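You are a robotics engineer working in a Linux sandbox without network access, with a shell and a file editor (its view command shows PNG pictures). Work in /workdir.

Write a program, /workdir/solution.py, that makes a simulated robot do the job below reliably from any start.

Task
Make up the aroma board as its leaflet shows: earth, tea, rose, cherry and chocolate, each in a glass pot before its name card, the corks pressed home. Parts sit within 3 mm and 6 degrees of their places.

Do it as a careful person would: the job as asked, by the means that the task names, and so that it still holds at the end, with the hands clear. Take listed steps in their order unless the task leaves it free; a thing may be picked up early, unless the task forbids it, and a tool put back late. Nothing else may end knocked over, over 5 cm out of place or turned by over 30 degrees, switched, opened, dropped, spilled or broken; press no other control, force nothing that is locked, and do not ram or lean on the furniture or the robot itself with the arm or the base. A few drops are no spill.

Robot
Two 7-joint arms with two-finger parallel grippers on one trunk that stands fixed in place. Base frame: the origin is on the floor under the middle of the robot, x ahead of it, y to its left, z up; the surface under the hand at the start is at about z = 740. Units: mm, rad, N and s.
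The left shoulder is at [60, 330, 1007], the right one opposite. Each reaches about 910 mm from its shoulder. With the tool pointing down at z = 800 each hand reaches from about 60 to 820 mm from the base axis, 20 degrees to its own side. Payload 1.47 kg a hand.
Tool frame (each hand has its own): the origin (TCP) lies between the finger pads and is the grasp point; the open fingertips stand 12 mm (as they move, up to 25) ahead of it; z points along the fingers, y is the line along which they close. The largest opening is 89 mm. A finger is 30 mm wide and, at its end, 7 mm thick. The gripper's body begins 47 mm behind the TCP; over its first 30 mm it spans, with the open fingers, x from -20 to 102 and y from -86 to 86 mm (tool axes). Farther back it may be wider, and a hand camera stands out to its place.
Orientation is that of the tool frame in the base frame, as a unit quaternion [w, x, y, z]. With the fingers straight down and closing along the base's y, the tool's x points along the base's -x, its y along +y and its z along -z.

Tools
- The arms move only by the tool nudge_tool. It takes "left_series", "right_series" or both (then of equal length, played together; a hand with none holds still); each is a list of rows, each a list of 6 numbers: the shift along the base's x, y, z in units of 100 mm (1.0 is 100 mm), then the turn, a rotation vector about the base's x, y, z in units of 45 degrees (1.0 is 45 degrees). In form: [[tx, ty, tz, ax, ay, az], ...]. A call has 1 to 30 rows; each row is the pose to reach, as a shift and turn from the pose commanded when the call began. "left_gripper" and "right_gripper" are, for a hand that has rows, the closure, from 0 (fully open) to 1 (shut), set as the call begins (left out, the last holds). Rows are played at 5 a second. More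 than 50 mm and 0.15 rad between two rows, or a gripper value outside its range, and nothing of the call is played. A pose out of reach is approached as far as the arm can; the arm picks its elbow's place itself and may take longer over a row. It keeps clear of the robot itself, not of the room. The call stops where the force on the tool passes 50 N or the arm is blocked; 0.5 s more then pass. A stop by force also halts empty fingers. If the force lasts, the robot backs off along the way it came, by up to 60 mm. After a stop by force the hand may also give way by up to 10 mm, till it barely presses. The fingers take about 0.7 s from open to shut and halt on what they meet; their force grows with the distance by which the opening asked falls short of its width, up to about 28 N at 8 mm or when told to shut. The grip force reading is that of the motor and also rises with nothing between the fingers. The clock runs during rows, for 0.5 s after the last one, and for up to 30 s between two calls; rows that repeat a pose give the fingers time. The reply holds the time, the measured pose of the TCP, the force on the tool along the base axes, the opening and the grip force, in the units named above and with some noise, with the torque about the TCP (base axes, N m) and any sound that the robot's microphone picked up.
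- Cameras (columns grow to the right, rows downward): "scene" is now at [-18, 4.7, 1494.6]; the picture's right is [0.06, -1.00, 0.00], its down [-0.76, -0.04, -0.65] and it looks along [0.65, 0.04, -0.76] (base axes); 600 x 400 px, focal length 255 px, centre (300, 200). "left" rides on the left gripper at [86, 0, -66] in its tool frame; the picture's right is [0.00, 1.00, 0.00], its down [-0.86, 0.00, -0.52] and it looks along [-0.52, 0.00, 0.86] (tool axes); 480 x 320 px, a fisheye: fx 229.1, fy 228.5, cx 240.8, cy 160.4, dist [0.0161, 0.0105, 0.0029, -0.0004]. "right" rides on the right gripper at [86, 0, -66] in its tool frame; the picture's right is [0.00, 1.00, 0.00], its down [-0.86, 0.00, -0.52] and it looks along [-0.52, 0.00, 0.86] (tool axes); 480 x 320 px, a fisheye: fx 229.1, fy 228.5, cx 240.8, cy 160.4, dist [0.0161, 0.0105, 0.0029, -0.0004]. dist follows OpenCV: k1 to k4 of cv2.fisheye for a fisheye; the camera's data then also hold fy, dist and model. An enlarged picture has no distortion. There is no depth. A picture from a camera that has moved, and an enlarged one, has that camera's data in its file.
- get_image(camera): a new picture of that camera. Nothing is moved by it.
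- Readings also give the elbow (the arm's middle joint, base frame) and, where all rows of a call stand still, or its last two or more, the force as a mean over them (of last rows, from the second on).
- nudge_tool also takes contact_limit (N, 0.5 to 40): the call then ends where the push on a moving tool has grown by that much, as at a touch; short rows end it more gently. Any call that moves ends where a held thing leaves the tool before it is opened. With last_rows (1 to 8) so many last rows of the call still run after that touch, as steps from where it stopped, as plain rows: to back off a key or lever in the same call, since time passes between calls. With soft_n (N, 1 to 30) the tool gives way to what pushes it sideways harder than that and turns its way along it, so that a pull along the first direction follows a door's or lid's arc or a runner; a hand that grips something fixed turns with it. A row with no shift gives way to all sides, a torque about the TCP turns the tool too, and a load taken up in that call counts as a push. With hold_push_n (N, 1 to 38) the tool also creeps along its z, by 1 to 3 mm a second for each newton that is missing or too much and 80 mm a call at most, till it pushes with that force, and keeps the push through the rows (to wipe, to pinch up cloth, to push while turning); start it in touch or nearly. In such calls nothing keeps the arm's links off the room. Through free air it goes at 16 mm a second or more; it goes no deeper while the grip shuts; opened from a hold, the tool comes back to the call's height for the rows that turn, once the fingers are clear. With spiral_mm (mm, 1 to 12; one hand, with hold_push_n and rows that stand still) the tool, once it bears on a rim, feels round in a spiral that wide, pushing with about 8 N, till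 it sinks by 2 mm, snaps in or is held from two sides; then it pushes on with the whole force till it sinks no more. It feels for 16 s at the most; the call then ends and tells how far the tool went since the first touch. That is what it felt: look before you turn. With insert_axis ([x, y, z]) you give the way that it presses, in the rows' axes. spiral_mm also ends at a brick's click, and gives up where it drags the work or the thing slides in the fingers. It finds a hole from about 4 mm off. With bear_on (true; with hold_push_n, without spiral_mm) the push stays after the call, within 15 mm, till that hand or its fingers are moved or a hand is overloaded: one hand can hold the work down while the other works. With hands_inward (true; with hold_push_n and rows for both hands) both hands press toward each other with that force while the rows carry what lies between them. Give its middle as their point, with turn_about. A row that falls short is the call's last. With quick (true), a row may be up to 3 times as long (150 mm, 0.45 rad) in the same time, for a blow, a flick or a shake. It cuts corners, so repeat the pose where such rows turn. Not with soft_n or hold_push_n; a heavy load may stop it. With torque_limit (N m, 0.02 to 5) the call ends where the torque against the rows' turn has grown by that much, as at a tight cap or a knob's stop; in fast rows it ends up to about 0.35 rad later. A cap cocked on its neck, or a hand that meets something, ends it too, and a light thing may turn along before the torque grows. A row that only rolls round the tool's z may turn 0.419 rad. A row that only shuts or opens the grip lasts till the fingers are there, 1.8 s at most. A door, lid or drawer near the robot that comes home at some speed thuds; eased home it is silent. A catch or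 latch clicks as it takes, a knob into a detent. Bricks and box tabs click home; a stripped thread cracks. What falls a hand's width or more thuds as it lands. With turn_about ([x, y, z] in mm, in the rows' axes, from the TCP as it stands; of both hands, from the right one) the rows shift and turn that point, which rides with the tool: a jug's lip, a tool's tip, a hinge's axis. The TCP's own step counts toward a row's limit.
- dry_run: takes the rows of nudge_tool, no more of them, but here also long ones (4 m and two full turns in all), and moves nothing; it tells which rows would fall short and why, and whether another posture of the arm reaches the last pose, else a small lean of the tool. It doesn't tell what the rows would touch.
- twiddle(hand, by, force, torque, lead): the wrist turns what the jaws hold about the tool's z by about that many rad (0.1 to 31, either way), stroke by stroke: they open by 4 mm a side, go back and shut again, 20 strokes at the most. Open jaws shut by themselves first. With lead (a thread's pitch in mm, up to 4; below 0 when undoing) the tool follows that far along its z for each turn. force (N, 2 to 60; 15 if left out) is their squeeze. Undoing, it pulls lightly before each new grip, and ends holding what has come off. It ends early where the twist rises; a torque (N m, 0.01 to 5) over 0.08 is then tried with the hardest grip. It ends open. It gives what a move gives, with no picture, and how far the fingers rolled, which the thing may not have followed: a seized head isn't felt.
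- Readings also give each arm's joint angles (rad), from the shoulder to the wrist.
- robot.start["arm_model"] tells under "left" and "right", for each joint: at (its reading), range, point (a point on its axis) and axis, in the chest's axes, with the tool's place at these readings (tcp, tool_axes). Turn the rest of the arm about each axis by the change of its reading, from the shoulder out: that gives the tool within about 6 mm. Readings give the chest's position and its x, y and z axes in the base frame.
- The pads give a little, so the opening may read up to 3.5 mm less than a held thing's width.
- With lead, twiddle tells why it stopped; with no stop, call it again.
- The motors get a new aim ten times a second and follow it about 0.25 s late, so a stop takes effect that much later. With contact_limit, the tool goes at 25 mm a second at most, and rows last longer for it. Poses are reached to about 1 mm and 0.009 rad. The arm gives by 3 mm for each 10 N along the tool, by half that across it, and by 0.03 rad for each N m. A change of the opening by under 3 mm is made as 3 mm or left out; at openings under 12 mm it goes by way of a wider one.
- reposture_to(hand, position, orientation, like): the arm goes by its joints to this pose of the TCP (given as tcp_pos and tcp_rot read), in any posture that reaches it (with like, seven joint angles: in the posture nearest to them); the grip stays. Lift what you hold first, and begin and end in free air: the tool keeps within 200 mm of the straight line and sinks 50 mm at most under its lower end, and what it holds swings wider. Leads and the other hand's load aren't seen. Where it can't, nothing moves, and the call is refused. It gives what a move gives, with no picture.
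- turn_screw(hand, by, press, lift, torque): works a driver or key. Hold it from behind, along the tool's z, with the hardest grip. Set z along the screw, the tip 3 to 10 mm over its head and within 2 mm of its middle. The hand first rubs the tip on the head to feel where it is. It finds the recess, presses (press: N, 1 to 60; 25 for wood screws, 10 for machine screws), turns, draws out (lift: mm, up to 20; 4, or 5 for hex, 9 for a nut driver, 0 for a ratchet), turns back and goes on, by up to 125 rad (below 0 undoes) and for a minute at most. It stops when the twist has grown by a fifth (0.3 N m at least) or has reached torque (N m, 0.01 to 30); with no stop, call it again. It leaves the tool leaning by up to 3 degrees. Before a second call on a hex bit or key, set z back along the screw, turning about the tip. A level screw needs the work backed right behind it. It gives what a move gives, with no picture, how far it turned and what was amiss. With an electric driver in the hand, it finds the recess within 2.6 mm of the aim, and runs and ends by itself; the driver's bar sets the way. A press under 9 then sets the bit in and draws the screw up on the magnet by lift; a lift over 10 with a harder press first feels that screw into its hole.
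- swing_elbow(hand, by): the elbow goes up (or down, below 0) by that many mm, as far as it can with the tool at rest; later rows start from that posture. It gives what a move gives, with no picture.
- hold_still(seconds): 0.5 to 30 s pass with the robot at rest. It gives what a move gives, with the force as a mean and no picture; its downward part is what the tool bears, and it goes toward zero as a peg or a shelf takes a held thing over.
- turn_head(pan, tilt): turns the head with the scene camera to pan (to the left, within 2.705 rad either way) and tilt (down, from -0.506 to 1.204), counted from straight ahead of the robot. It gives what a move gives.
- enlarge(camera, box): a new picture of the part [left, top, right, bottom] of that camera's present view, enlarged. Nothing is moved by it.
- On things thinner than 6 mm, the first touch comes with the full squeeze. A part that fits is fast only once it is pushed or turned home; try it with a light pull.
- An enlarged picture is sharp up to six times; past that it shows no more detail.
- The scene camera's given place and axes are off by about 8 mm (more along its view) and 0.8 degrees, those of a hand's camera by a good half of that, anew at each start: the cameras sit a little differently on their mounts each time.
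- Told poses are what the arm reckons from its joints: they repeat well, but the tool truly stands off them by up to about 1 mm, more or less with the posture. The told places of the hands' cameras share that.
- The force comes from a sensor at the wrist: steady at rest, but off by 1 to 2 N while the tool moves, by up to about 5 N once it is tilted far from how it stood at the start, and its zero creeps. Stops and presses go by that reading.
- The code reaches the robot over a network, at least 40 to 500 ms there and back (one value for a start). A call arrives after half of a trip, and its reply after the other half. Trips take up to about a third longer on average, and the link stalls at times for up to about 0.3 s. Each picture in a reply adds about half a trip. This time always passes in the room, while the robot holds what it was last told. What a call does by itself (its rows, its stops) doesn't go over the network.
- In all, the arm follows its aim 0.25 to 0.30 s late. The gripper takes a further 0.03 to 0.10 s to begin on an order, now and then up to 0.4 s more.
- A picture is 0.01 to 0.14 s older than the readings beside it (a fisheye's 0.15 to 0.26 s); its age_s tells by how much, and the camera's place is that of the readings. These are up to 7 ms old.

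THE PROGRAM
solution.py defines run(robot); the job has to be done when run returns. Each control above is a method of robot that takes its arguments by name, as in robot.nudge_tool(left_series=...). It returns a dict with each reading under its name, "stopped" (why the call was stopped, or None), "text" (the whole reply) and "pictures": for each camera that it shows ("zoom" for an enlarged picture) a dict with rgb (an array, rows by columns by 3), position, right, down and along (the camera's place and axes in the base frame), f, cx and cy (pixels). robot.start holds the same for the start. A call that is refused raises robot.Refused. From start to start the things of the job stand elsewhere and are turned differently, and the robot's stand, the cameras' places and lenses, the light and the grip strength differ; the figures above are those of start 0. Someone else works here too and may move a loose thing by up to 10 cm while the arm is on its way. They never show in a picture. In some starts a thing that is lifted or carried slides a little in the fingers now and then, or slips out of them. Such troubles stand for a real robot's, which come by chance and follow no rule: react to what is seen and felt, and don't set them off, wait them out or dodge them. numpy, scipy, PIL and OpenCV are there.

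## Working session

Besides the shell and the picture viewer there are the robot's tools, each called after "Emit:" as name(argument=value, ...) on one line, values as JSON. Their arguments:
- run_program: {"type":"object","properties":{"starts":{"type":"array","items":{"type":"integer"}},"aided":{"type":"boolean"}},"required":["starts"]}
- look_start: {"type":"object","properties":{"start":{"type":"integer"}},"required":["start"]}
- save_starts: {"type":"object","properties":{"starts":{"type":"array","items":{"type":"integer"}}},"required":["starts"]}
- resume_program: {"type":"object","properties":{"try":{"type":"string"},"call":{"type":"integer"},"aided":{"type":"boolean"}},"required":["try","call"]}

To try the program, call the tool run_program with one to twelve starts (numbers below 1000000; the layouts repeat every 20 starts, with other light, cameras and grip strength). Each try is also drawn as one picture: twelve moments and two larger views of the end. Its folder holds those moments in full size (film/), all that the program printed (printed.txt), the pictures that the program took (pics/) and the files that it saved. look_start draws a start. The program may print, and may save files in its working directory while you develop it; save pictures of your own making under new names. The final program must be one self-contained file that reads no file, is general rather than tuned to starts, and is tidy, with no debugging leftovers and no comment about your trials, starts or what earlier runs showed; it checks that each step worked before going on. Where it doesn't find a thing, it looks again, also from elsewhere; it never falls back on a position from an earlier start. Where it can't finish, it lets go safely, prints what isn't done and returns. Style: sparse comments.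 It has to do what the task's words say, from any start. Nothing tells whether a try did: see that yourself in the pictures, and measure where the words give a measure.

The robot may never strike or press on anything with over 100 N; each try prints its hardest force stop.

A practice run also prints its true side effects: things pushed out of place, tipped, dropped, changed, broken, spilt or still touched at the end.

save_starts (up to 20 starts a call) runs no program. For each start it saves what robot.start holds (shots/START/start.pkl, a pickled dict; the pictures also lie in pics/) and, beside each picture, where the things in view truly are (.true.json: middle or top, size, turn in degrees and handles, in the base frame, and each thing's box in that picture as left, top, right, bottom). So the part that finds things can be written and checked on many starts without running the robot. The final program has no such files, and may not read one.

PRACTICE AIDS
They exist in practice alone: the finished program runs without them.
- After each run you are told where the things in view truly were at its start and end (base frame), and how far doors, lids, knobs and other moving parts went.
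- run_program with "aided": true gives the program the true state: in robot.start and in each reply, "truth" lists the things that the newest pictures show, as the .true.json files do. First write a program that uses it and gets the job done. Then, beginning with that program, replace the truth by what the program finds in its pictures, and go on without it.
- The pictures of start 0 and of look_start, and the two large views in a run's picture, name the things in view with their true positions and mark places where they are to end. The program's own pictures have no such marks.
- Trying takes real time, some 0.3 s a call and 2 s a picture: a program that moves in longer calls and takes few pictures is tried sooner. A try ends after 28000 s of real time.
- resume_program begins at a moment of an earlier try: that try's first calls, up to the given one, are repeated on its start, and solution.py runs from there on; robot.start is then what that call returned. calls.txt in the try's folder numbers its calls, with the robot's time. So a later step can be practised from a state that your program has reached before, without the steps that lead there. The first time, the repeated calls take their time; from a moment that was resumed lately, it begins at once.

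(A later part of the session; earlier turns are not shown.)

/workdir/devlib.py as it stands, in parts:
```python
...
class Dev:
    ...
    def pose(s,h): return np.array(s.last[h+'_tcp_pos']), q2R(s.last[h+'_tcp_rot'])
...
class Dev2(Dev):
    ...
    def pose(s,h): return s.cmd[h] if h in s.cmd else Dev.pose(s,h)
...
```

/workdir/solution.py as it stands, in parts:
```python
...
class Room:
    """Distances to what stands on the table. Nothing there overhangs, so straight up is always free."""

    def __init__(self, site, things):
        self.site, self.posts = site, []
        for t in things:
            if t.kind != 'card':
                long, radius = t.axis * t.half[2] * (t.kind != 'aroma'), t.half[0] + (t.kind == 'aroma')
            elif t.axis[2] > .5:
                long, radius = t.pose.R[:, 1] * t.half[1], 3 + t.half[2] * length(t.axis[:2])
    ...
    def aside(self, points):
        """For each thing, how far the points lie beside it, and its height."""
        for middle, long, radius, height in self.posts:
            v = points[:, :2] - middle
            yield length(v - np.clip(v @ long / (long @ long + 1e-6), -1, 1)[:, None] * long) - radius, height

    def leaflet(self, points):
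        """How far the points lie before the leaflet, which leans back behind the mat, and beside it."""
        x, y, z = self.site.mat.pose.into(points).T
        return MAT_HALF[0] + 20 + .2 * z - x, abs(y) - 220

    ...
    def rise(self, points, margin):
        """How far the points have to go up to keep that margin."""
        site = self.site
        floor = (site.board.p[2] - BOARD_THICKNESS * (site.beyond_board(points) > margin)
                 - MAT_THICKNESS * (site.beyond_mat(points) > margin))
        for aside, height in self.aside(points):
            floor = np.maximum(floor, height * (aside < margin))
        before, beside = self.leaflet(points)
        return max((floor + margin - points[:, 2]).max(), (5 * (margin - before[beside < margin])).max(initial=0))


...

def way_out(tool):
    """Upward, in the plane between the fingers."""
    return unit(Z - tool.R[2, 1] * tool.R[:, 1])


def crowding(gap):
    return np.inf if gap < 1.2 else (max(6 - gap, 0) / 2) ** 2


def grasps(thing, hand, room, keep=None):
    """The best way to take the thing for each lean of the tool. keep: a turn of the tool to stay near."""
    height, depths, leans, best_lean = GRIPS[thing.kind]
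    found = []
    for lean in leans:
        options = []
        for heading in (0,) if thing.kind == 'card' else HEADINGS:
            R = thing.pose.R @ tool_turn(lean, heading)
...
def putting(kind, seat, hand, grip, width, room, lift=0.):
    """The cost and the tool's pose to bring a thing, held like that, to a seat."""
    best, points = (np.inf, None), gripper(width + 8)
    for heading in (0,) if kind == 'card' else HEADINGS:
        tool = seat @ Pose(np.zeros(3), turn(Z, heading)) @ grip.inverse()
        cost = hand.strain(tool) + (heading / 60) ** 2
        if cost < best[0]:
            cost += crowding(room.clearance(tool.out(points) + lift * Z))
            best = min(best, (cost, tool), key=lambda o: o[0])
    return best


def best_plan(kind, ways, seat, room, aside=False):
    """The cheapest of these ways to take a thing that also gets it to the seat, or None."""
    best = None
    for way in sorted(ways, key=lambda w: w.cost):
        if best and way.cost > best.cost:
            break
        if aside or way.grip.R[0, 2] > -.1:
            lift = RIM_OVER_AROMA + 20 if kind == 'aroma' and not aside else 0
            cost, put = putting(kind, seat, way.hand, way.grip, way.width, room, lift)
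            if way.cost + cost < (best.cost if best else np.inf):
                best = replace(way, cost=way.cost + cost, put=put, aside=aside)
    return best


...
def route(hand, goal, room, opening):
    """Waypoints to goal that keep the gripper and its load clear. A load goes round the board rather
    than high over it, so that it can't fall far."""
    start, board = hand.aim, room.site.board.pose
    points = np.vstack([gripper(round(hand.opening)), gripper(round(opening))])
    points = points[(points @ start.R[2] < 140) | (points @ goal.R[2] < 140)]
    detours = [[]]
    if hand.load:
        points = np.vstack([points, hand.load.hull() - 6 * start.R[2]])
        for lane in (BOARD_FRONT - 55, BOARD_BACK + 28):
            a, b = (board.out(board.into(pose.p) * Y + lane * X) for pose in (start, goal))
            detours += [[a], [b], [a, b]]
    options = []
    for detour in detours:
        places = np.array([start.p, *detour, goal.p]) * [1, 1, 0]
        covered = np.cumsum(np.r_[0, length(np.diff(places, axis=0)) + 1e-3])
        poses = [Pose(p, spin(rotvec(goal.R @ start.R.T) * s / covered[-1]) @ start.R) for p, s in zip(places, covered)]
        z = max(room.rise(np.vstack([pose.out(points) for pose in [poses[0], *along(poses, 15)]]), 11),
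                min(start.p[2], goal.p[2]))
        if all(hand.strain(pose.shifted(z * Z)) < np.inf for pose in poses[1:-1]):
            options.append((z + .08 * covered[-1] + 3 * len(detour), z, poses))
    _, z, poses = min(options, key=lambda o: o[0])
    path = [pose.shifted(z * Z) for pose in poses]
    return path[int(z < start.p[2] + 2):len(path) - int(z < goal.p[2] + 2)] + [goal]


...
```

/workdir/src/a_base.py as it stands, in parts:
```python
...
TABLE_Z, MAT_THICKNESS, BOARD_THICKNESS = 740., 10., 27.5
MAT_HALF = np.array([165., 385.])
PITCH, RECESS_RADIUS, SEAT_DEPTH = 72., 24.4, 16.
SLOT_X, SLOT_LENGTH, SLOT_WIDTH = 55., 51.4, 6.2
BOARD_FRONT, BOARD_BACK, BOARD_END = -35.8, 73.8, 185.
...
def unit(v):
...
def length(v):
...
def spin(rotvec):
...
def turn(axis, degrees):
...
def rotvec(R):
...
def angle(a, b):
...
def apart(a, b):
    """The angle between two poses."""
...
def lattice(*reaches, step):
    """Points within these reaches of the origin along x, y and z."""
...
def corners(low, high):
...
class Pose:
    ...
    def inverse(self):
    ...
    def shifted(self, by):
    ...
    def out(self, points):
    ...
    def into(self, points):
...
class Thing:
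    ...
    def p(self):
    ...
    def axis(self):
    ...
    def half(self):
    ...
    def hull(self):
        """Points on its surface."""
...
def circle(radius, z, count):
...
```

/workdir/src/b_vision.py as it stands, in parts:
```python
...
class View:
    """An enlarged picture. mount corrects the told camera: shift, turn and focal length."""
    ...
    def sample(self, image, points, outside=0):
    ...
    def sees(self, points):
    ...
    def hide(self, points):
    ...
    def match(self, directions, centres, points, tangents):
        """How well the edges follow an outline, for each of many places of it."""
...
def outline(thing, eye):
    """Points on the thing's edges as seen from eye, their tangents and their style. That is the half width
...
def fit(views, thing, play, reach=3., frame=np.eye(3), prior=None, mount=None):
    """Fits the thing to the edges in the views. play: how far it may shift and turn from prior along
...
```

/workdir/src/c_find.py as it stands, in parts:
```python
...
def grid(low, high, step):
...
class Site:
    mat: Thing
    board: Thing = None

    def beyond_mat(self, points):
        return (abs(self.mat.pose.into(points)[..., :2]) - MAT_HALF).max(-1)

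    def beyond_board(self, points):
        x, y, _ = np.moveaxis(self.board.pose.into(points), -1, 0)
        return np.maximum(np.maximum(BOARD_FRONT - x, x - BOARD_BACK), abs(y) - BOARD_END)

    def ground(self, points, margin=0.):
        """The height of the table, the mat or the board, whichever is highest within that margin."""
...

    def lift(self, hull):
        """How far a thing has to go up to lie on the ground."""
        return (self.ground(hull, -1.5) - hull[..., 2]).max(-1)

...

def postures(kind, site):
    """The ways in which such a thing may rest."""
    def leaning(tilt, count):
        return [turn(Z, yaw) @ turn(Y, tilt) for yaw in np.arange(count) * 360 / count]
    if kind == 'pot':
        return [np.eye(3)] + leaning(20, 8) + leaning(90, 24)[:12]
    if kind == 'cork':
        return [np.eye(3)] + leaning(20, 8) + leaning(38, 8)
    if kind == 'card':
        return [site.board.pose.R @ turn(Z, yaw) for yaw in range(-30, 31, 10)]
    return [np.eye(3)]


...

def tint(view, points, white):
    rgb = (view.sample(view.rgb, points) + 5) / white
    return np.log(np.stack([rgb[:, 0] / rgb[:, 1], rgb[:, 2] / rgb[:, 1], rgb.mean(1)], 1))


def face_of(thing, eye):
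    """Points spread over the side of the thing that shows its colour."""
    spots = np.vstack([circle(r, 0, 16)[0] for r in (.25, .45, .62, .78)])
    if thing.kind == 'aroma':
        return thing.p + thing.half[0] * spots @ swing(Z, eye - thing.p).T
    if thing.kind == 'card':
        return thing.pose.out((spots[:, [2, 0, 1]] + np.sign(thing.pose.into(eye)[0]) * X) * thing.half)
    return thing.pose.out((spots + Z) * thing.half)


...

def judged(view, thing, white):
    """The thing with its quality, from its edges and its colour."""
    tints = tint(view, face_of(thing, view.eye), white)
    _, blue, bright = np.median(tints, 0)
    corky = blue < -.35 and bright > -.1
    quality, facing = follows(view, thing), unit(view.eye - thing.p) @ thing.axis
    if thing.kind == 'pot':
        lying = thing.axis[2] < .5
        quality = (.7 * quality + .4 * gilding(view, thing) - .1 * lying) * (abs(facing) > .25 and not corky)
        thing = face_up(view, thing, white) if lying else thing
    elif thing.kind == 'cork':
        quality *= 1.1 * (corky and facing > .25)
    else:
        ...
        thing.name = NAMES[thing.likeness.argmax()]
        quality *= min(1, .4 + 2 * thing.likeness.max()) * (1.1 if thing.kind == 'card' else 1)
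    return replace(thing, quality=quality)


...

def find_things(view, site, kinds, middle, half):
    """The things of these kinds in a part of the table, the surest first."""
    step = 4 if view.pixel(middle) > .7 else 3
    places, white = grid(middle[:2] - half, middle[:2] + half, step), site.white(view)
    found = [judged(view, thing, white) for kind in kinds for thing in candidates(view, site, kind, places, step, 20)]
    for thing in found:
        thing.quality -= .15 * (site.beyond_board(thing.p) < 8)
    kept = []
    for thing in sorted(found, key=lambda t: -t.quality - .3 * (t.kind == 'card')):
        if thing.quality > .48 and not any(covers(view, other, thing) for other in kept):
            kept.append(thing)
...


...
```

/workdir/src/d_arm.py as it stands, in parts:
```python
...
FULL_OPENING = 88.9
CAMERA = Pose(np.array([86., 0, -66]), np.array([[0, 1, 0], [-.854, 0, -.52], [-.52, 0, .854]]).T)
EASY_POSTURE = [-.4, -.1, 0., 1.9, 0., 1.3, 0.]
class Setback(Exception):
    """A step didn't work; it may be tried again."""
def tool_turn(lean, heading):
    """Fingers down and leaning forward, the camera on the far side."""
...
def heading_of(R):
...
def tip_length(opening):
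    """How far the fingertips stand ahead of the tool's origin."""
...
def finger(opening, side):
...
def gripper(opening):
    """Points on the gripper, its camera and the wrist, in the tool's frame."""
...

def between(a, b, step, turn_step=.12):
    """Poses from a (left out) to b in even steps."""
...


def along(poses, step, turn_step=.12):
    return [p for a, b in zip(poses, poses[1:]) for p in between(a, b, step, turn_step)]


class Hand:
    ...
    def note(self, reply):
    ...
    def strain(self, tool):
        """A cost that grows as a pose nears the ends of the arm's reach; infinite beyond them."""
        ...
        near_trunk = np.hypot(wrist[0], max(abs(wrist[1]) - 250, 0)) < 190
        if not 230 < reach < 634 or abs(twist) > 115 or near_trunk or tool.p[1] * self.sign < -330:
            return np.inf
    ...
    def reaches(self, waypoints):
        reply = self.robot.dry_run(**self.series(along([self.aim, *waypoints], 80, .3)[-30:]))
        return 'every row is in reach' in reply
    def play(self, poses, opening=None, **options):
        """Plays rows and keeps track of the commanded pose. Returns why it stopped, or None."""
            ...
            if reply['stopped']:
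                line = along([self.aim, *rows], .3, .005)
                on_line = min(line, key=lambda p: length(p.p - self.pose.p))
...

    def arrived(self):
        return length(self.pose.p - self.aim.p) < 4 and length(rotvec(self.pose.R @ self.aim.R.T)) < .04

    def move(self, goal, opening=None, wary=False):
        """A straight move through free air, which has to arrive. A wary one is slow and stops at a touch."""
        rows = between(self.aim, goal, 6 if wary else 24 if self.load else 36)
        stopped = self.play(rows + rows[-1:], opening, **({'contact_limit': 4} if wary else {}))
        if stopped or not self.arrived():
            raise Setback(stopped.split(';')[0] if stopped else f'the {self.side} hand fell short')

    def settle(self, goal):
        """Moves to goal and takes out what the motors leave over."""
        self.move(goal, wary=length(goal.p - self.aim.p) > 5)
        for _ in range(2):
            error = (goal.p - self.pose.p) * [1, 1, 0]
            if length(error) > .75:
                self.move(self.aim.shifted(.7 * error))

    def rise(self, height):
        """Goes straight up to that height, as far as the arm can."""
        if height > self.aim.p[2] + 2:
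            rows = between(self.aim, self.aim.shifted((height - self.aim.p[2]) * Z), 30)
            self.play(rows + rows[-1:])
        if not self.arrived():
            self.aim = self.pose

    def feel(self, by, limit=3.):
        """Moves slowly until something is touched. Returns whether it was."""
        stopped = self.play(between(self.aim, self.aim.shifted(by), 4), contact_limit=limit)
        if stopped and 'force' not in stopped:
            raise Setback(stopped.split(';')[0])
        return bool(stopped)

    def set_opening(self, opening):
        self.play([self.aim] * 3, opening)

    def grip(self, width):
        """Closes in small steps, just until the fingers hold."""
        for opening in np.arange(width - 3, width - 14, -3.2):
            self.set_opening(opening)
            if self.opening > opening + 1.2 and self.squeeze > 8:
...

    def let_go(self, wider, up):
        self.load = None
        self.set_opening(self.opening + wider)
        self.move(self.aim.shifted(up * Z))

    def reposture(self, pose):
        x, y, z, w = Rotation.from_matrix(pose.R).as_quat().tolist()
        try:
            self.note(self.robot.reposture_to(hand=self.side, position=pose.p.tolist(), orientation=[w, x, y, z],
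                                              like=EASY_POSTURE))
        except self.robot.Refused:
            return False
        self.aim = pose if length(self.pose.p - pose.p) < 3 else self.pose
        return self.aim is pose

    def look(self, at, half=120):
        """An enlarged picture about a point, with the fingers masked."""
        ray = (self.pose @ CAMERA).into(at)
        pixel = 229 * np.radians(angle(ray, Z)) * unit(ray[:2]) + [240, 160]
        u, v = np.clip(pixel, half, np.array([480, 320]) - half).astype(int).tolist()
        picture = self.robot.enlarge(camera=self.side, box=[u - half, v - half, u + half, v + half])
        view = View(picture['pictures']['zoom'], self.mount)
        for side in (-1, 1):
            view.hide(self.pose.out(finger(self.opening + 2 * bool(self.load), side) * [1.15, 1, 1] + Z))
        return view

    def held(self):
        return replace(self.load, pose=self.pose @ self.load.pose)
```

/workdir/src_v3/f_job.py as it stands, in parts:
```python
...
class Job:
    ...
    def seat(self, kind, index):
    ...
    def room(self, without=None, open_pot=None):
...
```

View /workdir/v/a.png

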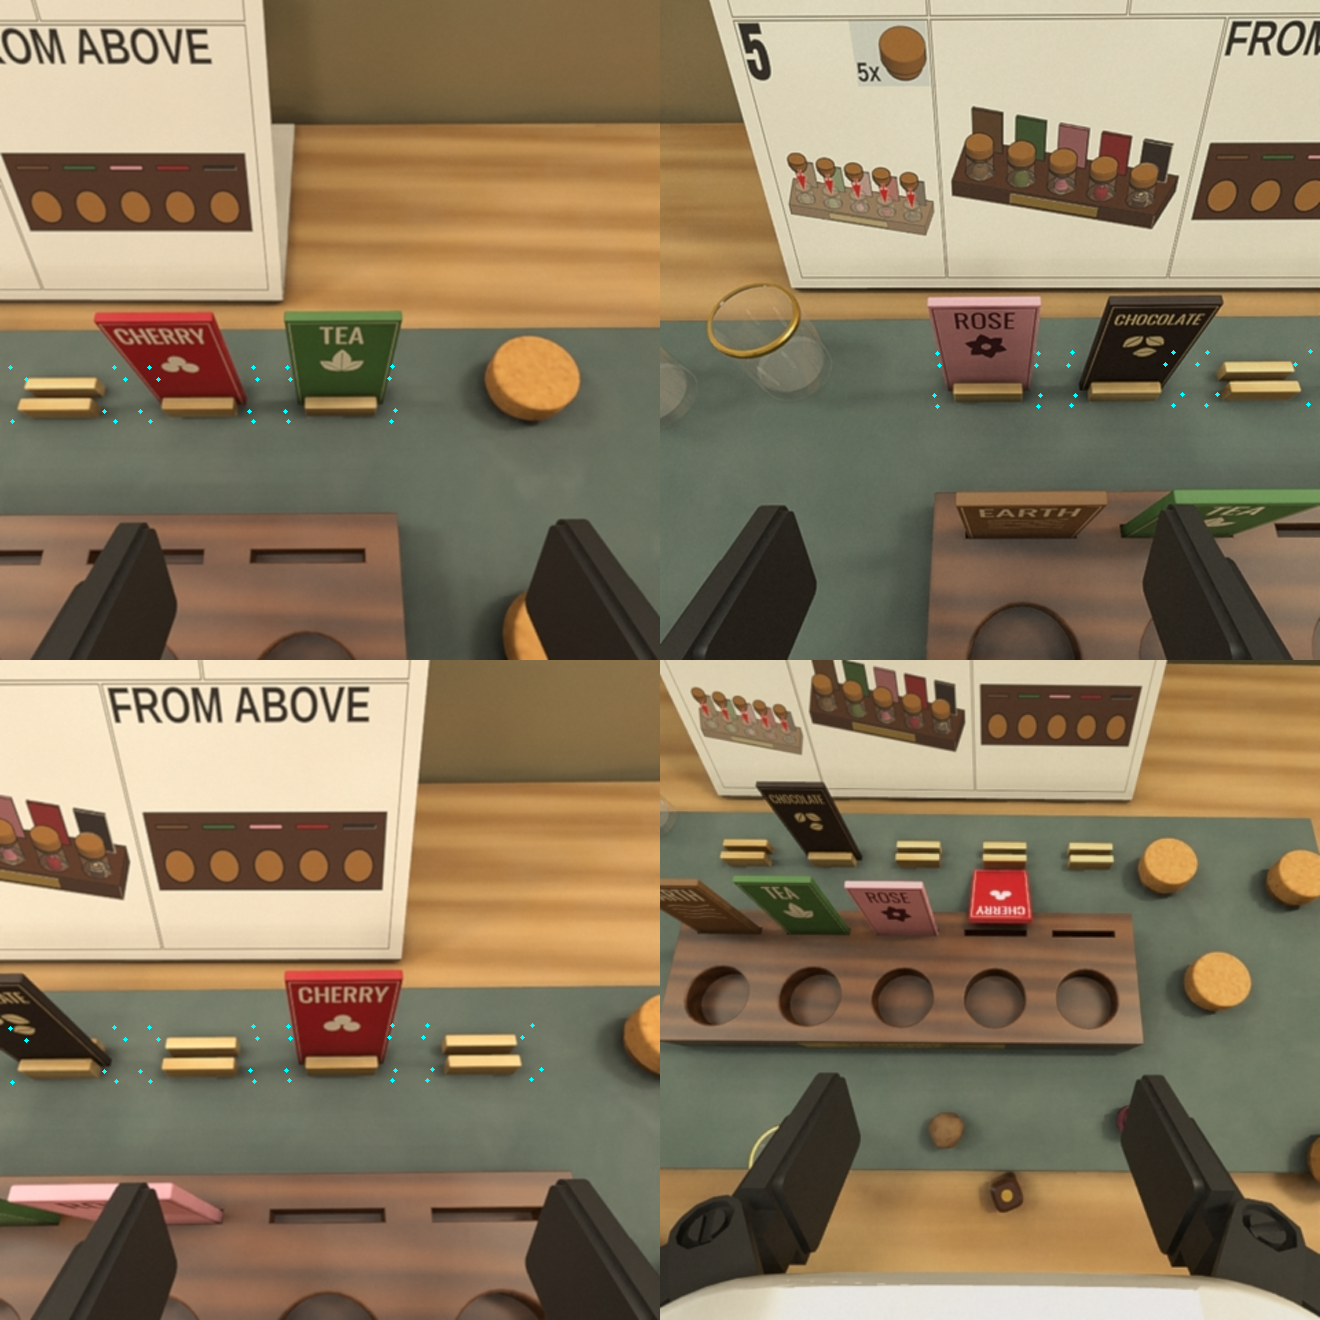

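```bash
cd /workdir && python - <<'E'
def sub(f,a,b):
    s=open(f).read(); assert s.count(a)==1,(f,a,s.count(a)); open(f,'w').write(s.replace(a,b))
D='src/d_arm.py'
sub(D,"abs(twist) > 115","abs(twist) > 158")
s=open(D).read()
a,b=s.index('    def arrived(self):'),s.index('    def set_opening(')
s=s[:a]+'''    def arrived(self):
        """Whether the tool is where it was sent. After a stop the commanded pose is only roughly known,
        so what is left over corrects it."""
        there = length(self.pose.p - self.aim.p) < 6 and apart(self.pose, self.aim) < 3
        self.aim = part_way(self.aim, self.pose, .4) if there else self.pose
        return there

    def move(self, goal, opening=None, wary=False):
        """A straight move through free air, which has to arrive. A wary one is slow and stops at a touch."""
        for _ in range(2):
            rows = between(self.aim, goal, 6 if wary else 18 if self.load else 36)
            stopped = self.play(rows + rows[-1:], opening, **({'contact_limit': 4} if wary else {}))
            if stopped:
                raise Setback(stopped.split(';')[0])
            if self.arrived():
                return
        raise Setback(f'the {self.side} hand fell short')

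    def settle(self, goal):
        """Moves to goal and takes out what the motors leave over."""
        self.move(goal, wary=length(goal.p - self.aim.p) > 5)
        for _ in range(2):
            if length((goal.p - self.pose.p)[:2]) > .7:
                self.move(goal)

    def rise(self, height):
        """Goes straight up to that height, as far as the arm can."""
        if height > self.aim.p[2] + 2:
            rows = between(self.aim, self.aim.shifted((height - self.aim.p[2]) * Z), 18 if self.load else 30)
            self.play(rows + rows[-1:])
            self.arrived()

    def feel(self, by, limit=3., step=4.):
        """Moves slowly until something is touched. Returns whether it was."""
        stopped = self.play(between(self.aim, self.aim.shifted(by), step), contact_limit=limit)
        if stopped and 'force' not in stopped:
            raise Setback(stopped.split(';')[0])
        return bool(stopped)

'''+s[b:]
a,b=s.index('    def let_go('),s.index('    def held(')
s=s[:a]+'''    def let_go(self, wider, up):
        self.load = None
        self.set_opening(self.opening + wider)
        self.move(self.aim.shifted(up * way_out(self.aim)))

    def reposture(self, pose):
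        x, y, z, w = Rotation.from_matrix(pose.R).as_quat().tolist()
        try:
            reply = self.robot.reposture_to(hand=self.side, position=pose.p.tolist(), orientation=[w, x, y, z],
                                            like=EASY_POSTURE)
        except self.robot.Refused:
            return False
        self.note(reply)
        there = not reply['stopped'] and length(self.pose.p - pose.p) < 8
        self.aim = pose if there else self.pose
        return there

    def look(self, at, half=120):
        """An enlarged picture about a point. Empty fingers are masked in it."""
        ray = (self.pose @ CAMERA).into(at)
        pixel = 229 * np.radians(angle(ray, Z)) * unit(ray[:2]) + [240, 160]
        u, v = np.clip(pixel, half, np.array([480, 320]) - half).astype(int).tolist()
        picture = self.robot.enlarge(camera=self.side, box=[u - half, v - half, u + half, v + half])
        view = View(picture['pictures']['zoom'], self.mount)
        if not self.load:
            self.mask(view)
        return view

    def mask(self, view):
        for side in (-1, 1):
            view.hide(self.pose.out(finger(self.opening + 2 * bool(self.load), side) * [1.15, 1, 1] + Z))
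        if self.load:
            view.hide(self.held().hull())

'''+s[b:]
a,b=s.index('def between('),s.index('def along(')
s=s[:a]+'''def way_out(tool):
    """Upward, in the plane between the fingers."""
    return unit(Z - tool.R[2, 1] * tool.R[:, 1])


def part_way(a, b, share):
    return Pose(a.p + (b.p - a.p) * share, spin(rotvec(b.R @ a.R.T) * share) @ a.R)


def between(a, b, step, turn_step=6.5):
    """Poses from a (left out) to b in even steps."""
    count = max(1, int(np.ceil(max(length(b.p - a.p) / step, apart(a, b) / turn_step))))
    return [part_way(a, b, k / count) for k in range(1, count + 1)]


'''+s[b:]
s=s.replace("def along(poses, step, turn_step=.12):","def along(poses, step, turn_step=6.5):").replace("80, .3)[-30:]","80, 17)[-30:]").replace("*rows], .3, .005)","*rows], .3, .3)")
open(D,'w').write(s)
E
cat > src/e_plan.py <<'E'


# ---------------------------------------------------------------- planning

HEADINGS = np.arange(-180, 180, 15)
SEAT_HEIGHT = {'card': 40., 'pot': 26., 'aroma': 16., 'cork': 54.}
RIM_OVER_AROMA = 36.
GRAZE = 6.  # the fingertips are sent this far into the ground to get under the middle of a fallen card


def seat_of(board, kind, index):
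    place = np.array([SLOT_X * (kind == 'card'), (2 - index) * PITCH, SEAT_HEIGHT[kind] - SEAT_DEPTH])
    return board.pose @ Pose(place, np.eye(3))


class Room:
    """Distances to what stands on the table. Nothing there overhangs, so straight up is always free."""

    def __init__(self, site, things):
        self.site = site
        self.posts = [(h.p[:2], 12 * h.R[:2, 1], 11, site.mat.p[2] + 13) for h in site.holders]
        for t in things:
            if t.kind != 'card':
                long, radius = t.axis * t.half[2] * (t.kind != 'aroma'), t.half[0] + (t.kind == 'aroma')
            elif t.axis[2] > .9:
                long, radius = t.pose.R[:, 1] * t.half[1], 3 + t.half[2] * length(t.axis[:2])
            else:
                long, radius = t.axis * (t.half[2] - 14), t.half[1] + 3
            self.posts.append((t.p[:2], long[:2], radius, t.hull()[:, 2].max()))
        self.skyline = max([site.mat.p[2]] + [t.hull()[:, 2].max() for t in things
                                              if t.kind != 'card' and site.beyond_board(t.p) > 0])

    def aside(self, points):
        """For each thing, how far the points lie beside it, and its height."""
        for middle, long, radius, height in self.posts:
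            v = points[:, :2] - middle
            yield length(v - np.clip(v @ long / (long @ long + 1e-6), -1, 1)[:, None] * long) - radius, height

    def leaflet(self, points):
        """How far the points lie before the leaflet, which leans back behind the mat, and beside it."""
        x, y, z = self.site.mat.pose.into(points).T
        return MAT_HALF[0] + 20 + .2 * z - x, abs(y) - 220

    def clearance(self, points):
        site, top, z = self.site, self.site.board.p[2], points[:, 2]
        gaps = [z - top + BOARD_THICKNESS + MAT_THICKNESS, np.maximum(*self.leaflet(points)),
                np.maximum(site.beyond_mat(points), z - top + BOARD_THICKNESS),
                np.maximum(site.beyond_board(points), z - top)]
        low = points[z < top + 100]
        gaps += [np.maximum(aside, low[:, 2] - height) for aside, height in self.aside(low)]
        return min(gap.min(initial=30) for gap in gaps)

    def rise(self, points, margin):
        """How far the points have to go up to keep that margin."""
        floor = self.site.ground(points, margin)
        for aside, height in self.aside(points):
            floor = np.maximum(floor, height * (aside < margin))
        before, beside = self.leaflet(points)
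        return max((floor + margin - points[:, 2]).max(), (5 * (margin - before[beside < margin])).max(initial=0))


@dataclass
class Plan:
    cost: float
    hand: Hand
    pick: Pose
    grip: Pose  # the thing in the tool's frame
    width: float
    opening: float
    put: Pose = None
    aside: bool = False


def fallen(thing):
    return thing.kind == 'card' and not thing.sunk


def settled(thing):
    """The thing with a tidy frame: a round one upright if it nearly is, else with its y axis level."""
    tilt, (x, y, _) = angle(thing.axis, Z), thing.axis
    if thing.kind == 'card':
        return thing
    upright = thing.kind == 'aroma' or tilt < 7
    return replace(thing, pose=Pose(thing.p, turn(Z, np.degrees(np.arctan2(y, x))) @ turn(Y, tilt * (not upright))))


def turns_of(kind):
    """The turns about its axis that leave such a thing as it is."""
    return (0, 180) if kind == 'card' else HEADINGS


def holds_on(thing):
    """Ways to hold a thing: the tool's turn against it, and choices of a cost, a height on the thing's axis,
    how far the fingertips reach past that, and how far off their middle it lies."""
    def leaning(leans, best, places):
        return [(tool_turn(lean, 0), [(((lean - best) / 20) ** 2 + cost, *place) for cost, *place in places])
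                for lean in leans]
    if thing.kind == 'pot':
        return leaning((-45, -35, -20, -5, 5, 15, 25, 35, 45), 18, [(0, 25, 23, 0)])
    if thing.kind == 'cork':
        return leaning((-45, -30, -15, 0, 10, 20, 30, 38), 12, [(0, 1.5, 0, 0)])
    if thing.kind == 'aroma':
        return [hold for lean in (0, 10, 20, 30) for hold in leaning([lean], 10, [
            (i + abs(off) / 2, 0, depth, off or -min(lean / 3, 6))
            for i, depth in enumerate((6, 4, 2.5)) for off in (0, -8, 8)])]
    if not fallen(thing):
        return leaning((25, 30, 35, 40), 30, [(0, 38, 23, 0)])
    by_length = [(turn(X, 90) @ tool_turn(lean, 0), [(2, 0, 3, 0)]) for lean in (60, 90, 120)]
    return (leaning((-30, -15, 0, 15, 30, 40), 10, [(1, 38, 23, 0), (2, 38, 13, 0)]) + by_length
            + [hold for lean in (68, 76, 90, 105, 120) for height in (18, 0, -22)
               for hold in leaning([lean], (lean + 74) / 2, [(height <= 0, height, 3, 0)])])


def width_along(thing, direction):
    if thing.kind == 'card':
        return 2 * abs(direction @ thing.pose.R) @ thing.half
    return 2 * thing.half[1] if thing.rim is None else np.ptp(thing.rim @ direction)


def crowding(gap):
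    return np.inf if gap < 1.2 else (max(6 - gap, 0) / 2) ** 2


def grasps(thing, hand, room, keep=None):
    """The best way to take the thing for each hold. keep: a pose of the tool to stay near."""
    found = []
    for hold, places in holds_on(thing):
        options = []
        for heading in turns_of(thing.kind):
            frame = thing.pose @ Pose(np.zeros(3), turn(Z, heading))
            R = frame.R @ hold
            if R[2, 2] > -.42 or abs(R[2, 1]) > .45:
                continue
            width = width_along(thing, R[:, 1])
            for cost, height, depth, off in places:
                pick = Pose(frame.out(height * Z) - R @ [off, 0, tip_length(width) - depth], R)
                cost += (hand.strain(pick) + (heading_of(R) / 120) ** 2 + (R[2, 1] / .2) ** 2
                         + (width - 2 * thing.half[1]) / 3 * (thing.kind == 'aroma')
                         + (apart(pick, keep) / 30 if keep else 0))
                options.append((cost, pick, frame, width))
        best = None
        for cost, pick, frame, width in sorted(options, key=lambda o: o[0]):
            if cost >= (best.cost if best else np.inf):
                break
            for extra, margin in ((0, 14), (1.5, 8)):
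                opening = min(width + margin, FULL_OPENING)
                points = pick.out(np.vstack([gripper(round(width)), gripper(round(opening))]))
                if fallen(thing):
                    points += GRAZE * Z * (points[:, 2:] < thing.pose.out(height * Z)[2] + 4)
                total = cost + extra + crowding(room.clearance(points))
                if total < (best.cost if best else np.inf):
                    best = Plan(total, hand, pick, pick.inverse() @ frame, width, opening)
        if best:
            found.append(best)
    return found


def putting(kind, seat, hand, grip, width, room, lift=0.):
    """The cost and the tool's pose to bring a thing, held like that, to a seat."""
    best, points = (np.inf, None), gripper(min(round(width) + 8, 89))
    for heading in turns_of(kind):
        tool = seat @ Pose(np.zeros(3), turn(Z, heading)) @ grip.inverse()
        cost = hand.strain(tool) + (heading_of(tool.R) / 60) ** 2
        if cost < best[0] and abs(tool.R[2, 1]) < .45:
            cost += crowding(room.clearance(tool.out(points) + lift * Z))
            best = min(best, (cost, tool), key=lambda o: o[0])
    return best


def best_plan(kind, ways, seat, room, aside=False):
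    """The cheapest of these ways to take a thing that also gets it to the seat, or None."""
    best, lift = None, GRAZE if aside else RIM_OVER_AROMA + 20 if kind == 'aroma' else 0
    for way in sorted(ways, key=lambda w: w.cost):
        if best and way.cost > best.cost:
            break
        if aside or kind == 'card' or way.grip.R[0, 2] > -.1:
            cost, put = putting(kind, seat, way.hand, way.grip, way.width, room, lift)
            if way.cost + cost < (best.cost if best else np.inf):
                best = replace(way, cost=way.cost + cost, put=put, aside=aside)
    return best


def free_spots(room, near, radius):
    """Level places with space about them that both hands reach, the nearest first."""
    site, spots = room.site, grid([380, -260], [740, 261], 20).reshape(-1, 3)
    spots = spots[(abs(site.beyond_mat(spots)) > radius + 4) & (site.beyond_board(spots) > radius + 16)]
    spots[:, 2] = site.ground(spots)
    rings = np.vstack([circle(r, 9, 16)[0] for r in (radius / 2, radius + 10)])
    return sorted((s for s in spots if room.clearance(s + rings) > 8), key=lambda s: length(s - near) + abs(s[1]))


def plan_aside(thing, ways, room):
    """A plan that puts the thing down where it can be taken in a better way: a card flat with its top
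    away from the robot, a round thing upright or, failing that, on its side."""
    flat = [turn(Z, yaw) @ turn(Y, 90) for yaw in (0, -45, 45, -90, 90)]
    spots = free_spots(room, thing.p, 46 if thing.kind == 'card' else 30)[:18:3] if ways else []
    for R in flat + [turn(Y, 62)] if thing.kind == 'card' else [np.eye(3)] + [R @ turn(Y, 180) for R in flat]:
        height = -replace(thing, pose=Pose(np.zeros(3), R)).hull()[:, 2].min()
        plans = [best_plan(thing.kind, ways, Pose(spot + height * Z, R), room, aside=True) for spot in spots]
        plan = min(filter(None, plans), key=lambda p: p.cost, default=None)
        if plan:
            return replace(plan, cost=plan.cost + 20)
    return None


def vantage(hand, at, room, distance=225., lean=28., heading=0., normal=None):
    """The tool's pose for a look at a point, or at a face with that normal, from above; or None."""
    options = []
    for a in (5, 15, 25, 35, 45, 55, 62):
        for b in HEADINGS:
            R = tool_turn(a, b)
            ray = R @ turn(Y, 8) @ CAMERA.R[:, 2]
            tool = Pose(at - distance * ray - R @ CAMERA.p, R)
            cost = hand.strain(tool) + ((a - lean) / 12) ** 2 + (((b - heading + 180) % 360 - 180) / 40) ** 2
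            options.append((cost + (0 if normal is None else 100 * max(.42 - abs(ray @ normal), 0)), tool))
    points = gripper(FULL_OPENING)
    return next((tool for cost, tool in sorted(options, key=lambda o: o[0])
                 if cost < np.inf and room.clearance(tool.out(points)) > 14), None)


def route(hand, goal, room, opening):
    """Waypoints to goal that keep the gripper and its load clear. A load goes round the board rather
    than high over it, so that it can't fall far."""
    start, board = hand.aim, room.site.board.pose
    points = np.vstack([gripper(round(hand.opening)), gripper(round(opening))])
    points = points[(points @ start.R[2] < 140) | (points @ goal.R[2] < 140)]
    detours = [[]]
    if hand.load:
        points = np.vstack([points, hand.load.hull()[::2] - 6 * start.R[2]])
        for lane in (BOARD_FRONT - 55, BOARD_BACK + 28):
            a, b = (board.out(board.into(pose.p) * Y + lane * X) for pose in (start, goal))
            detours += [[a], [b], [a, b]]
    options = []
    for detour in detours:
        places = np.array([start.p, *detour, goal.p]) * [1, 1, 0]
        covered = np.cumsum(np.r_[0, length(np.diff(places, axis=0)) + 1e-3])
        poses = [Pose(p, part_way(start, goal, s / covered[-1]).R) for p, s in zip(places, covered)]
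        swept = np.vstack([pose.out(points) for pose in [poses[0], *along(poses, 15)]])
        z = max(room.rise(swept, 11), room.skyline + 4 - swept[:, 2].min(), min(start.p[2], goal.p[2]))
        if all(hand.strain(pose.shifted(z * Z)) < np.inf for pose in poses[1:-1]):
            options.append((z + .08 * covered[-1] + 3 * len(detour), z, poses))
    _, z, poses = min(options, key=lambda o: o[0])
    path = [pose.shifted(z * Z) for pose in poses]
    return path[int(z < start.p[2] + 2):len(path) - int(z < goal.p[2] + 2)] + [goal]
E
```

```text
(no output)
```

```bash
cd /workdir && python - <<'E'
def sub(f,a,b):
    s=open(f).read(); assert s.count(a)==1,(f,a,s.count(a)); open(f,'w').write(s.replace(a,b))
P,C='src/e_plan.py','src/c_find.py'
sub(P,"GRAZE = 6.  # the fingertips are sent this far into the ground to get under the middle of a fallen card","GRAZE = 5.  # by this much the ground may stop the fingertips short beside a fallen card")
sub(P,'''    upright = thing.kind == 'aroma' or tilt < 7
    return replace(thing, pose=Pose(thing.p, turn(Z, np.degrees(np.arctan2(y, x))) @ turn(Y, tilt * (not upright))))''',
'''    R = np.eye(3) if thing.kind == 'aroma' or tilt < 7 else turn(Z, np.degrees(np.arctan2(y, x))) @ turn(Y, tilt)
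    return replace(thing, pose=Pose(thing.p, R))''')
sub(P,'''    by_length = [(turn(X, 90) @ tool_turn(lean, 0), [(2, 0, 3, 0)]) for lean in (60, 90, 120)]
    return (leaning((-30, -15, 0, 15, 30, 40), 10, [(1, 38, 23, 0), (2, 38, 13, 0)]) + by_length
            + [hold for lean in (68, 76, 90, 105, 120) for height in (18, 0, -22)
               for hold in leaning([lean], (lean + 74) / 2, [(height <= 0, height, 3, 0)])])''',
'''    holds = leaning((-30, -15, 0, 15, 30, 40), 10, [(1, 38, 23, 0), (2, 38, 13, 0)])
    for lean in (68, 76, 90, 105, 120):
        depth = 5.5 / np.sin(np.radians(lean)) - 15 * abs(np.tan(np.radians(90 - lean)))
        holds += [(tool_turn(lean, 0), [(height <= 0, height, depth, 0)]) for height in (16, 0, -22)]
        holds += [(turn(X, side) @ tool_turn(lean, 0), [(2, 0, depth, 0)]) for side in (-90, 90)]
    return holds''')
sub(P,'''                points = pick.out(np.vstack([gripper(round(width)), gripper(round(opening))]))
                if fallen(thing):
                    points += GRAZE * Z * (points[:, 2:] < thing.pose.out(height * Z)[2] + 4)
                total = cost + extra + crowding(room.clearance(points))''',
'''                points = np.vstack([gripper(round(width)), gripper(round(opening))])
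                points = pick.out(points) + GRAZE * Z * (points[:, 2:] > 0) * fallen(thing)
                total = cost + extra + crowding(room.clearance(points))''')
sub(C,'''    board: Thing = None
''','''    board: Thing = None
    holders: tuple = ()
''')
sub(C,'''    def lift(self, hull):
        """How far a thing has to go up to lie on the ground."""
        return (self.ground(hull, -1.5) - hull[..., 2]).max(-1)''','''    def lift(self, hull, doubt=1.5):
        """How far a thing has to go up to lie on the ground, whose steps are in doubt by so much."""
        return (self.ground(hull, -doubt) - hull[..., 2]).max(-1)''')
s=open(C).read()
a,b=s.index('def postures('),s.index('def tint(')
s=s[:a]+'''def postures(kind, site, upset):
    """The ways in which such a thing may rest; there are more of them after a fall."""
    def leaning(tilt, count):
        return [turn(Z, yaw) @ turn(Y, tilt) for yaw in np.arange(count) * 360 / count]
    if kind == 'pot':
        return [np.eye(3)] + leaning(20, 8) + leaning(90, 24)[:12]
    if kind == 'cork':
        return [np.eye(3)] + leaning(20, 8) + leaning(35, 8) + (leaning(90, 16) + leaning(180, 1)) * upset
    if kind == 'card':
        toppled = leaning(90, 36)[:18] + [R for tilt in (72, 56, 32) for R in leaning(tilt, 36)]
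        toppled += [R @ turn(Z, 32) for R in leaning(90, 36)]
        return [site.board.pose.R @ turn(Z, yaw) for yaw in range(-30, 31, 10)] + toppled * upset
    return [np.eye(3)]


def standing(kind, pose, name=''):
    return Thing(kind, pose, name, sunk=SEAT_DEPTH * (kind == 'card' and pose.R[2, 2] > .97))


def fallen(thing):
    return thing.kind == 'card' and not thing.sunk


def candidates(view, site, kind, turns, places, step):
    """Fits of the outlines that match best on a grid of places."""
    inside = view.sees(places + site.mat.p[2] * Z)
    if not inside.any():
        return []
    spots, middle = places[inside], places[inside].mean(0) + site.mat.p[2] * Z
    directions = view.directions(.4 * step / view.pixel(middle))
    scores, heights = np.zeros((2, len(turns), *inside.shape))
    for score, height, R in zip(scores, heights, turns):
        shape = standing(kind, Pose(np.zeros(3), R))
        facing = R[:, 2] * (-1 if R[2, 2] < -.5 else 1)
        points, tangents, _ = outline(shape, 1000 * facing if kind in ('pot', 'cork') else view.eye - middle)
        hull = shape.pose.out(corners(-shape.half, shape.half)) if kind == 'card' else shape.hull()[::5]
        height[inside] = site.lift(spots[:, None] + hull, 6)
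        centres = spots + height[inside][:, None] * Z
        score[inside] = view.match(directions, centres, points[::2], tangents[::2])
        if kind in ('pot', 'cork'):
            score[inside] *= abs(unit(view.eye - centres) @ facing) > .3
    scores[1:] -= .04 * (kind != 'card')
    best, found = scores.max(0), []
    peaks = np.argwhere((best == maximum_filter(best, 2 * int(9 / step) + 1)) & (best > .35))
    for i, j in sorted(peaks, key=lambda ij: -best[tuple(ij)])[:20]:
        k = scores[:, i, j].argmax()
        start = standing(kind, Pose(places[i, j] + heights[k, i, j] * Z, turns[k]))
        lean = .01 if kind == 'aroma' else 2 if start.axis[2] > .99 else 6
        found.append(fit([view], start, [8, 8, 1.5, lean, lean, 10], step + 1))
    return found


'''+s[b:]
s=s.replace("    return thing.pose.out((spots + Z) * thing.half)","    return thing.pose.out((spots + np.sign(thing.pose.into(eye)[2]) * Z) * thing.half)")
s=s.replace('''def judged(view, thing, white):''','''def print_on_top(view, card):
    """The card with its axis toward the printed end; the other end is blank."""
    face = lattice(0, 18, 10, step=2) + np.sign(card.pose.into(view.eye)[0]) * card.half[0] * X
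    ends = [card.pose.out(face + z * Z) for z in (24, -24)]
    top, foot = ((view.sample(view.tensor, end)[:, 2] * view.sees(end)).sum() / (view.sees(end).sum() + 1) for end in ends)
    return replace(card, pose=card.pose @ Pose(np.zeros(3), turn(X, 180 * (foot > top))))


def judged(view, thing, white):''')
s=s.replace("quality *= 1.1 * (corky and facing > .25)","quality *= (1.1 if thing.axis[2] > .5 else 1) * (corky and abs(facing) > .25)")
s=s.replace('''* (1.1 if thing.kind == 'card' else 1)
''','''* (1.1 if thing.kind == 'card' else 1)
        thing = print_on_top(view, thing) if fallen(thing) else thing
''')
s=s.replace('def find_things(view, site, kinds, middle, half):','def find_things(view, site, kinds, middle, half, upset):')
s=s.replace('''    found = [judged(view, thing, white) for kind in kinds for thing in candidates(view, site, kind, places, step, 20)]
''','''    found = [judged(view, thing, white) for kind in kinds
             for thing in candidates(view, site, kind, postures(kind, site, kind in upset), places, step)]
''')
s=s.replace("thing.quality -= .15 * (site.beyond_board(thing.p) < 8)","thing.quality -= .15 * (site.beyond_board(thing.p) < 8 and not fallen(thing))")
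s=s.replace("if thing.quality > .48 and not any(","if min(thing.quality, thing.support) > .45 and not any(")
open(C,'w').write(s)
sub(P,'''def fallen(thing):
    return thing.kind == 'card' and not thing.sunk


''','')
E
cat t8.py; cat t10.py
```

```text
from tl import *
OUT=pickle.load(open('cands.pkl','rb'))
KIND={'small glass pot':'pot','wide cork stopper':'cork'}
def kind(n): return KIND.get(n,'card' if 'card' in n else 'aroma')
NM={'earth':'earth','tea':'tea','rose':'rose','cherry':'cherry','choc':'chocolate'}
import collections
Q=collections.defaultdict(list); t0=time.time()
for s,cam,v,site,C,truth in OUT:
    v.known_directions={}
    if cam!='scene': v.blind[385:]=1
    F=find_things(v,site,('card','pot','cork','aroma'),np.array([600,site.board.p[1],760]),np.array([230,560]))
    used=set()
    for t in truth:
        k=kind(t['name']); c=np.array(t['centre'])
        near=[x for x in F if x.kind==k and length(x.p-c)<16]
        used|={id(x) for x in near}
        if not v.sees(c+corners([-25]*3,[25]*3)).all(): continue
        if not near: print('MISS',s,cam,t['name'],c,t['tilt']); continue
        x=near[0]; Q[k,cam=='scene'].append(x.quality)
        if x.name and x.name[:4] not in t['name']: print('NAME',s,cam,t['name'],x.likeness)
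        if x.name: Q['like',x.kind,x.name].append(x.likeness.max())
    for x in F:
        if id(x) not in used and x.kind!='cork': Q['false',x.kind].append(x.quality); print('false',s,cam,x.kind,x.name,x.p-site.board.p*Y,round(angle(x.axis,Z)),round(x.quality,2)) if x.quality>.56 else 0
    if cam=='scene': print(s,'corks',[(tuple(x.p[:2].astype(int).tolist()),round(angle(x.axis,Z)),round(float(x.quality),2)) for x in F if x.kind=='cork']) if len([x for x in F if x.kind=='cork'])>1 else 0
for k,a in sorted(Q.items(),key=str): print(k,len(a),np.percentile(a,[0,10,50,100]))
print((time.time()-t0)/len(OUT))
from tl import *
class Rb: pass
KIND={'small glass pot':'pot','wide cork stopper':'cork'}
def kind(n): return KIND.get(n,'card' if 'card' in n else 'aroma')
def idx(n): return [i for i,k in enumerate(NAMES) if k[:4] in n][0]
for s in range(20):
    rb=Rb(); rb.start=pickle.load(open(f'shots/{s}/start.pkl','rb')); H=[Hand(rb,'left'),Hand(rb,'right')]
    T=json.load(open(f'shots/{s}/pics/000_scene.true.json'))['things']
    by=[t['centre'][1] for t in T if t['name']=='earth name card'][0]
    site=Site(Thing('mat',Pose(np.array([640,by,750.]),np.eye(3))),Thing('board',Pose(np.array([610,by,777.5]),np.eye(3))))
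    L=[]
    for t in T:
        c=np.array(t['centre']); k=kind(t['name']); az=180 if c[0]<490 else 90*np.sign(c[1]-by)
        L.append(settled(Thing(k,Pose(c,turn(Z,az)@turn(Y,t['tilt']) if k in('pot','cork') else np.eye(3)),t['name'])))
    out=[]; t0=time.time(); seated=[]
    for k in('card','pot','aroma','cork'):
        for i in range(5):
            cand=[t for t in L if t.kind==k and (k in('pot','cork') or idx(t.name)==i)]
            seat=seat_of(site.board,k,i); best=None
            for t in cand:
                room=Room(site,[x for x in L+seated if x is not t and not(x.kind=='pot' and k=='cork' and length((x.p-seat.p)[:2])<5)])
                p=best_plan(k,[g for h in H for g in grasps(t,h,room)],seat,room)
                if p and(best is None or p.cost<best[0].cost): best=(p,t)
            if best:
                p,t=best
                if k!='cork': L.remove(t)
                out.append(f"{p.hand.side[0]}{p.cost:.0f}/{90-angle(p.grip.R[:,2],X):.0f}")
            else: out.append('--')
            if k!='aroma': seated.append(Thing(k,seat))
        out.append('|')
    print(s,int(by),' '.join(out),round(time.time()-t0))
```

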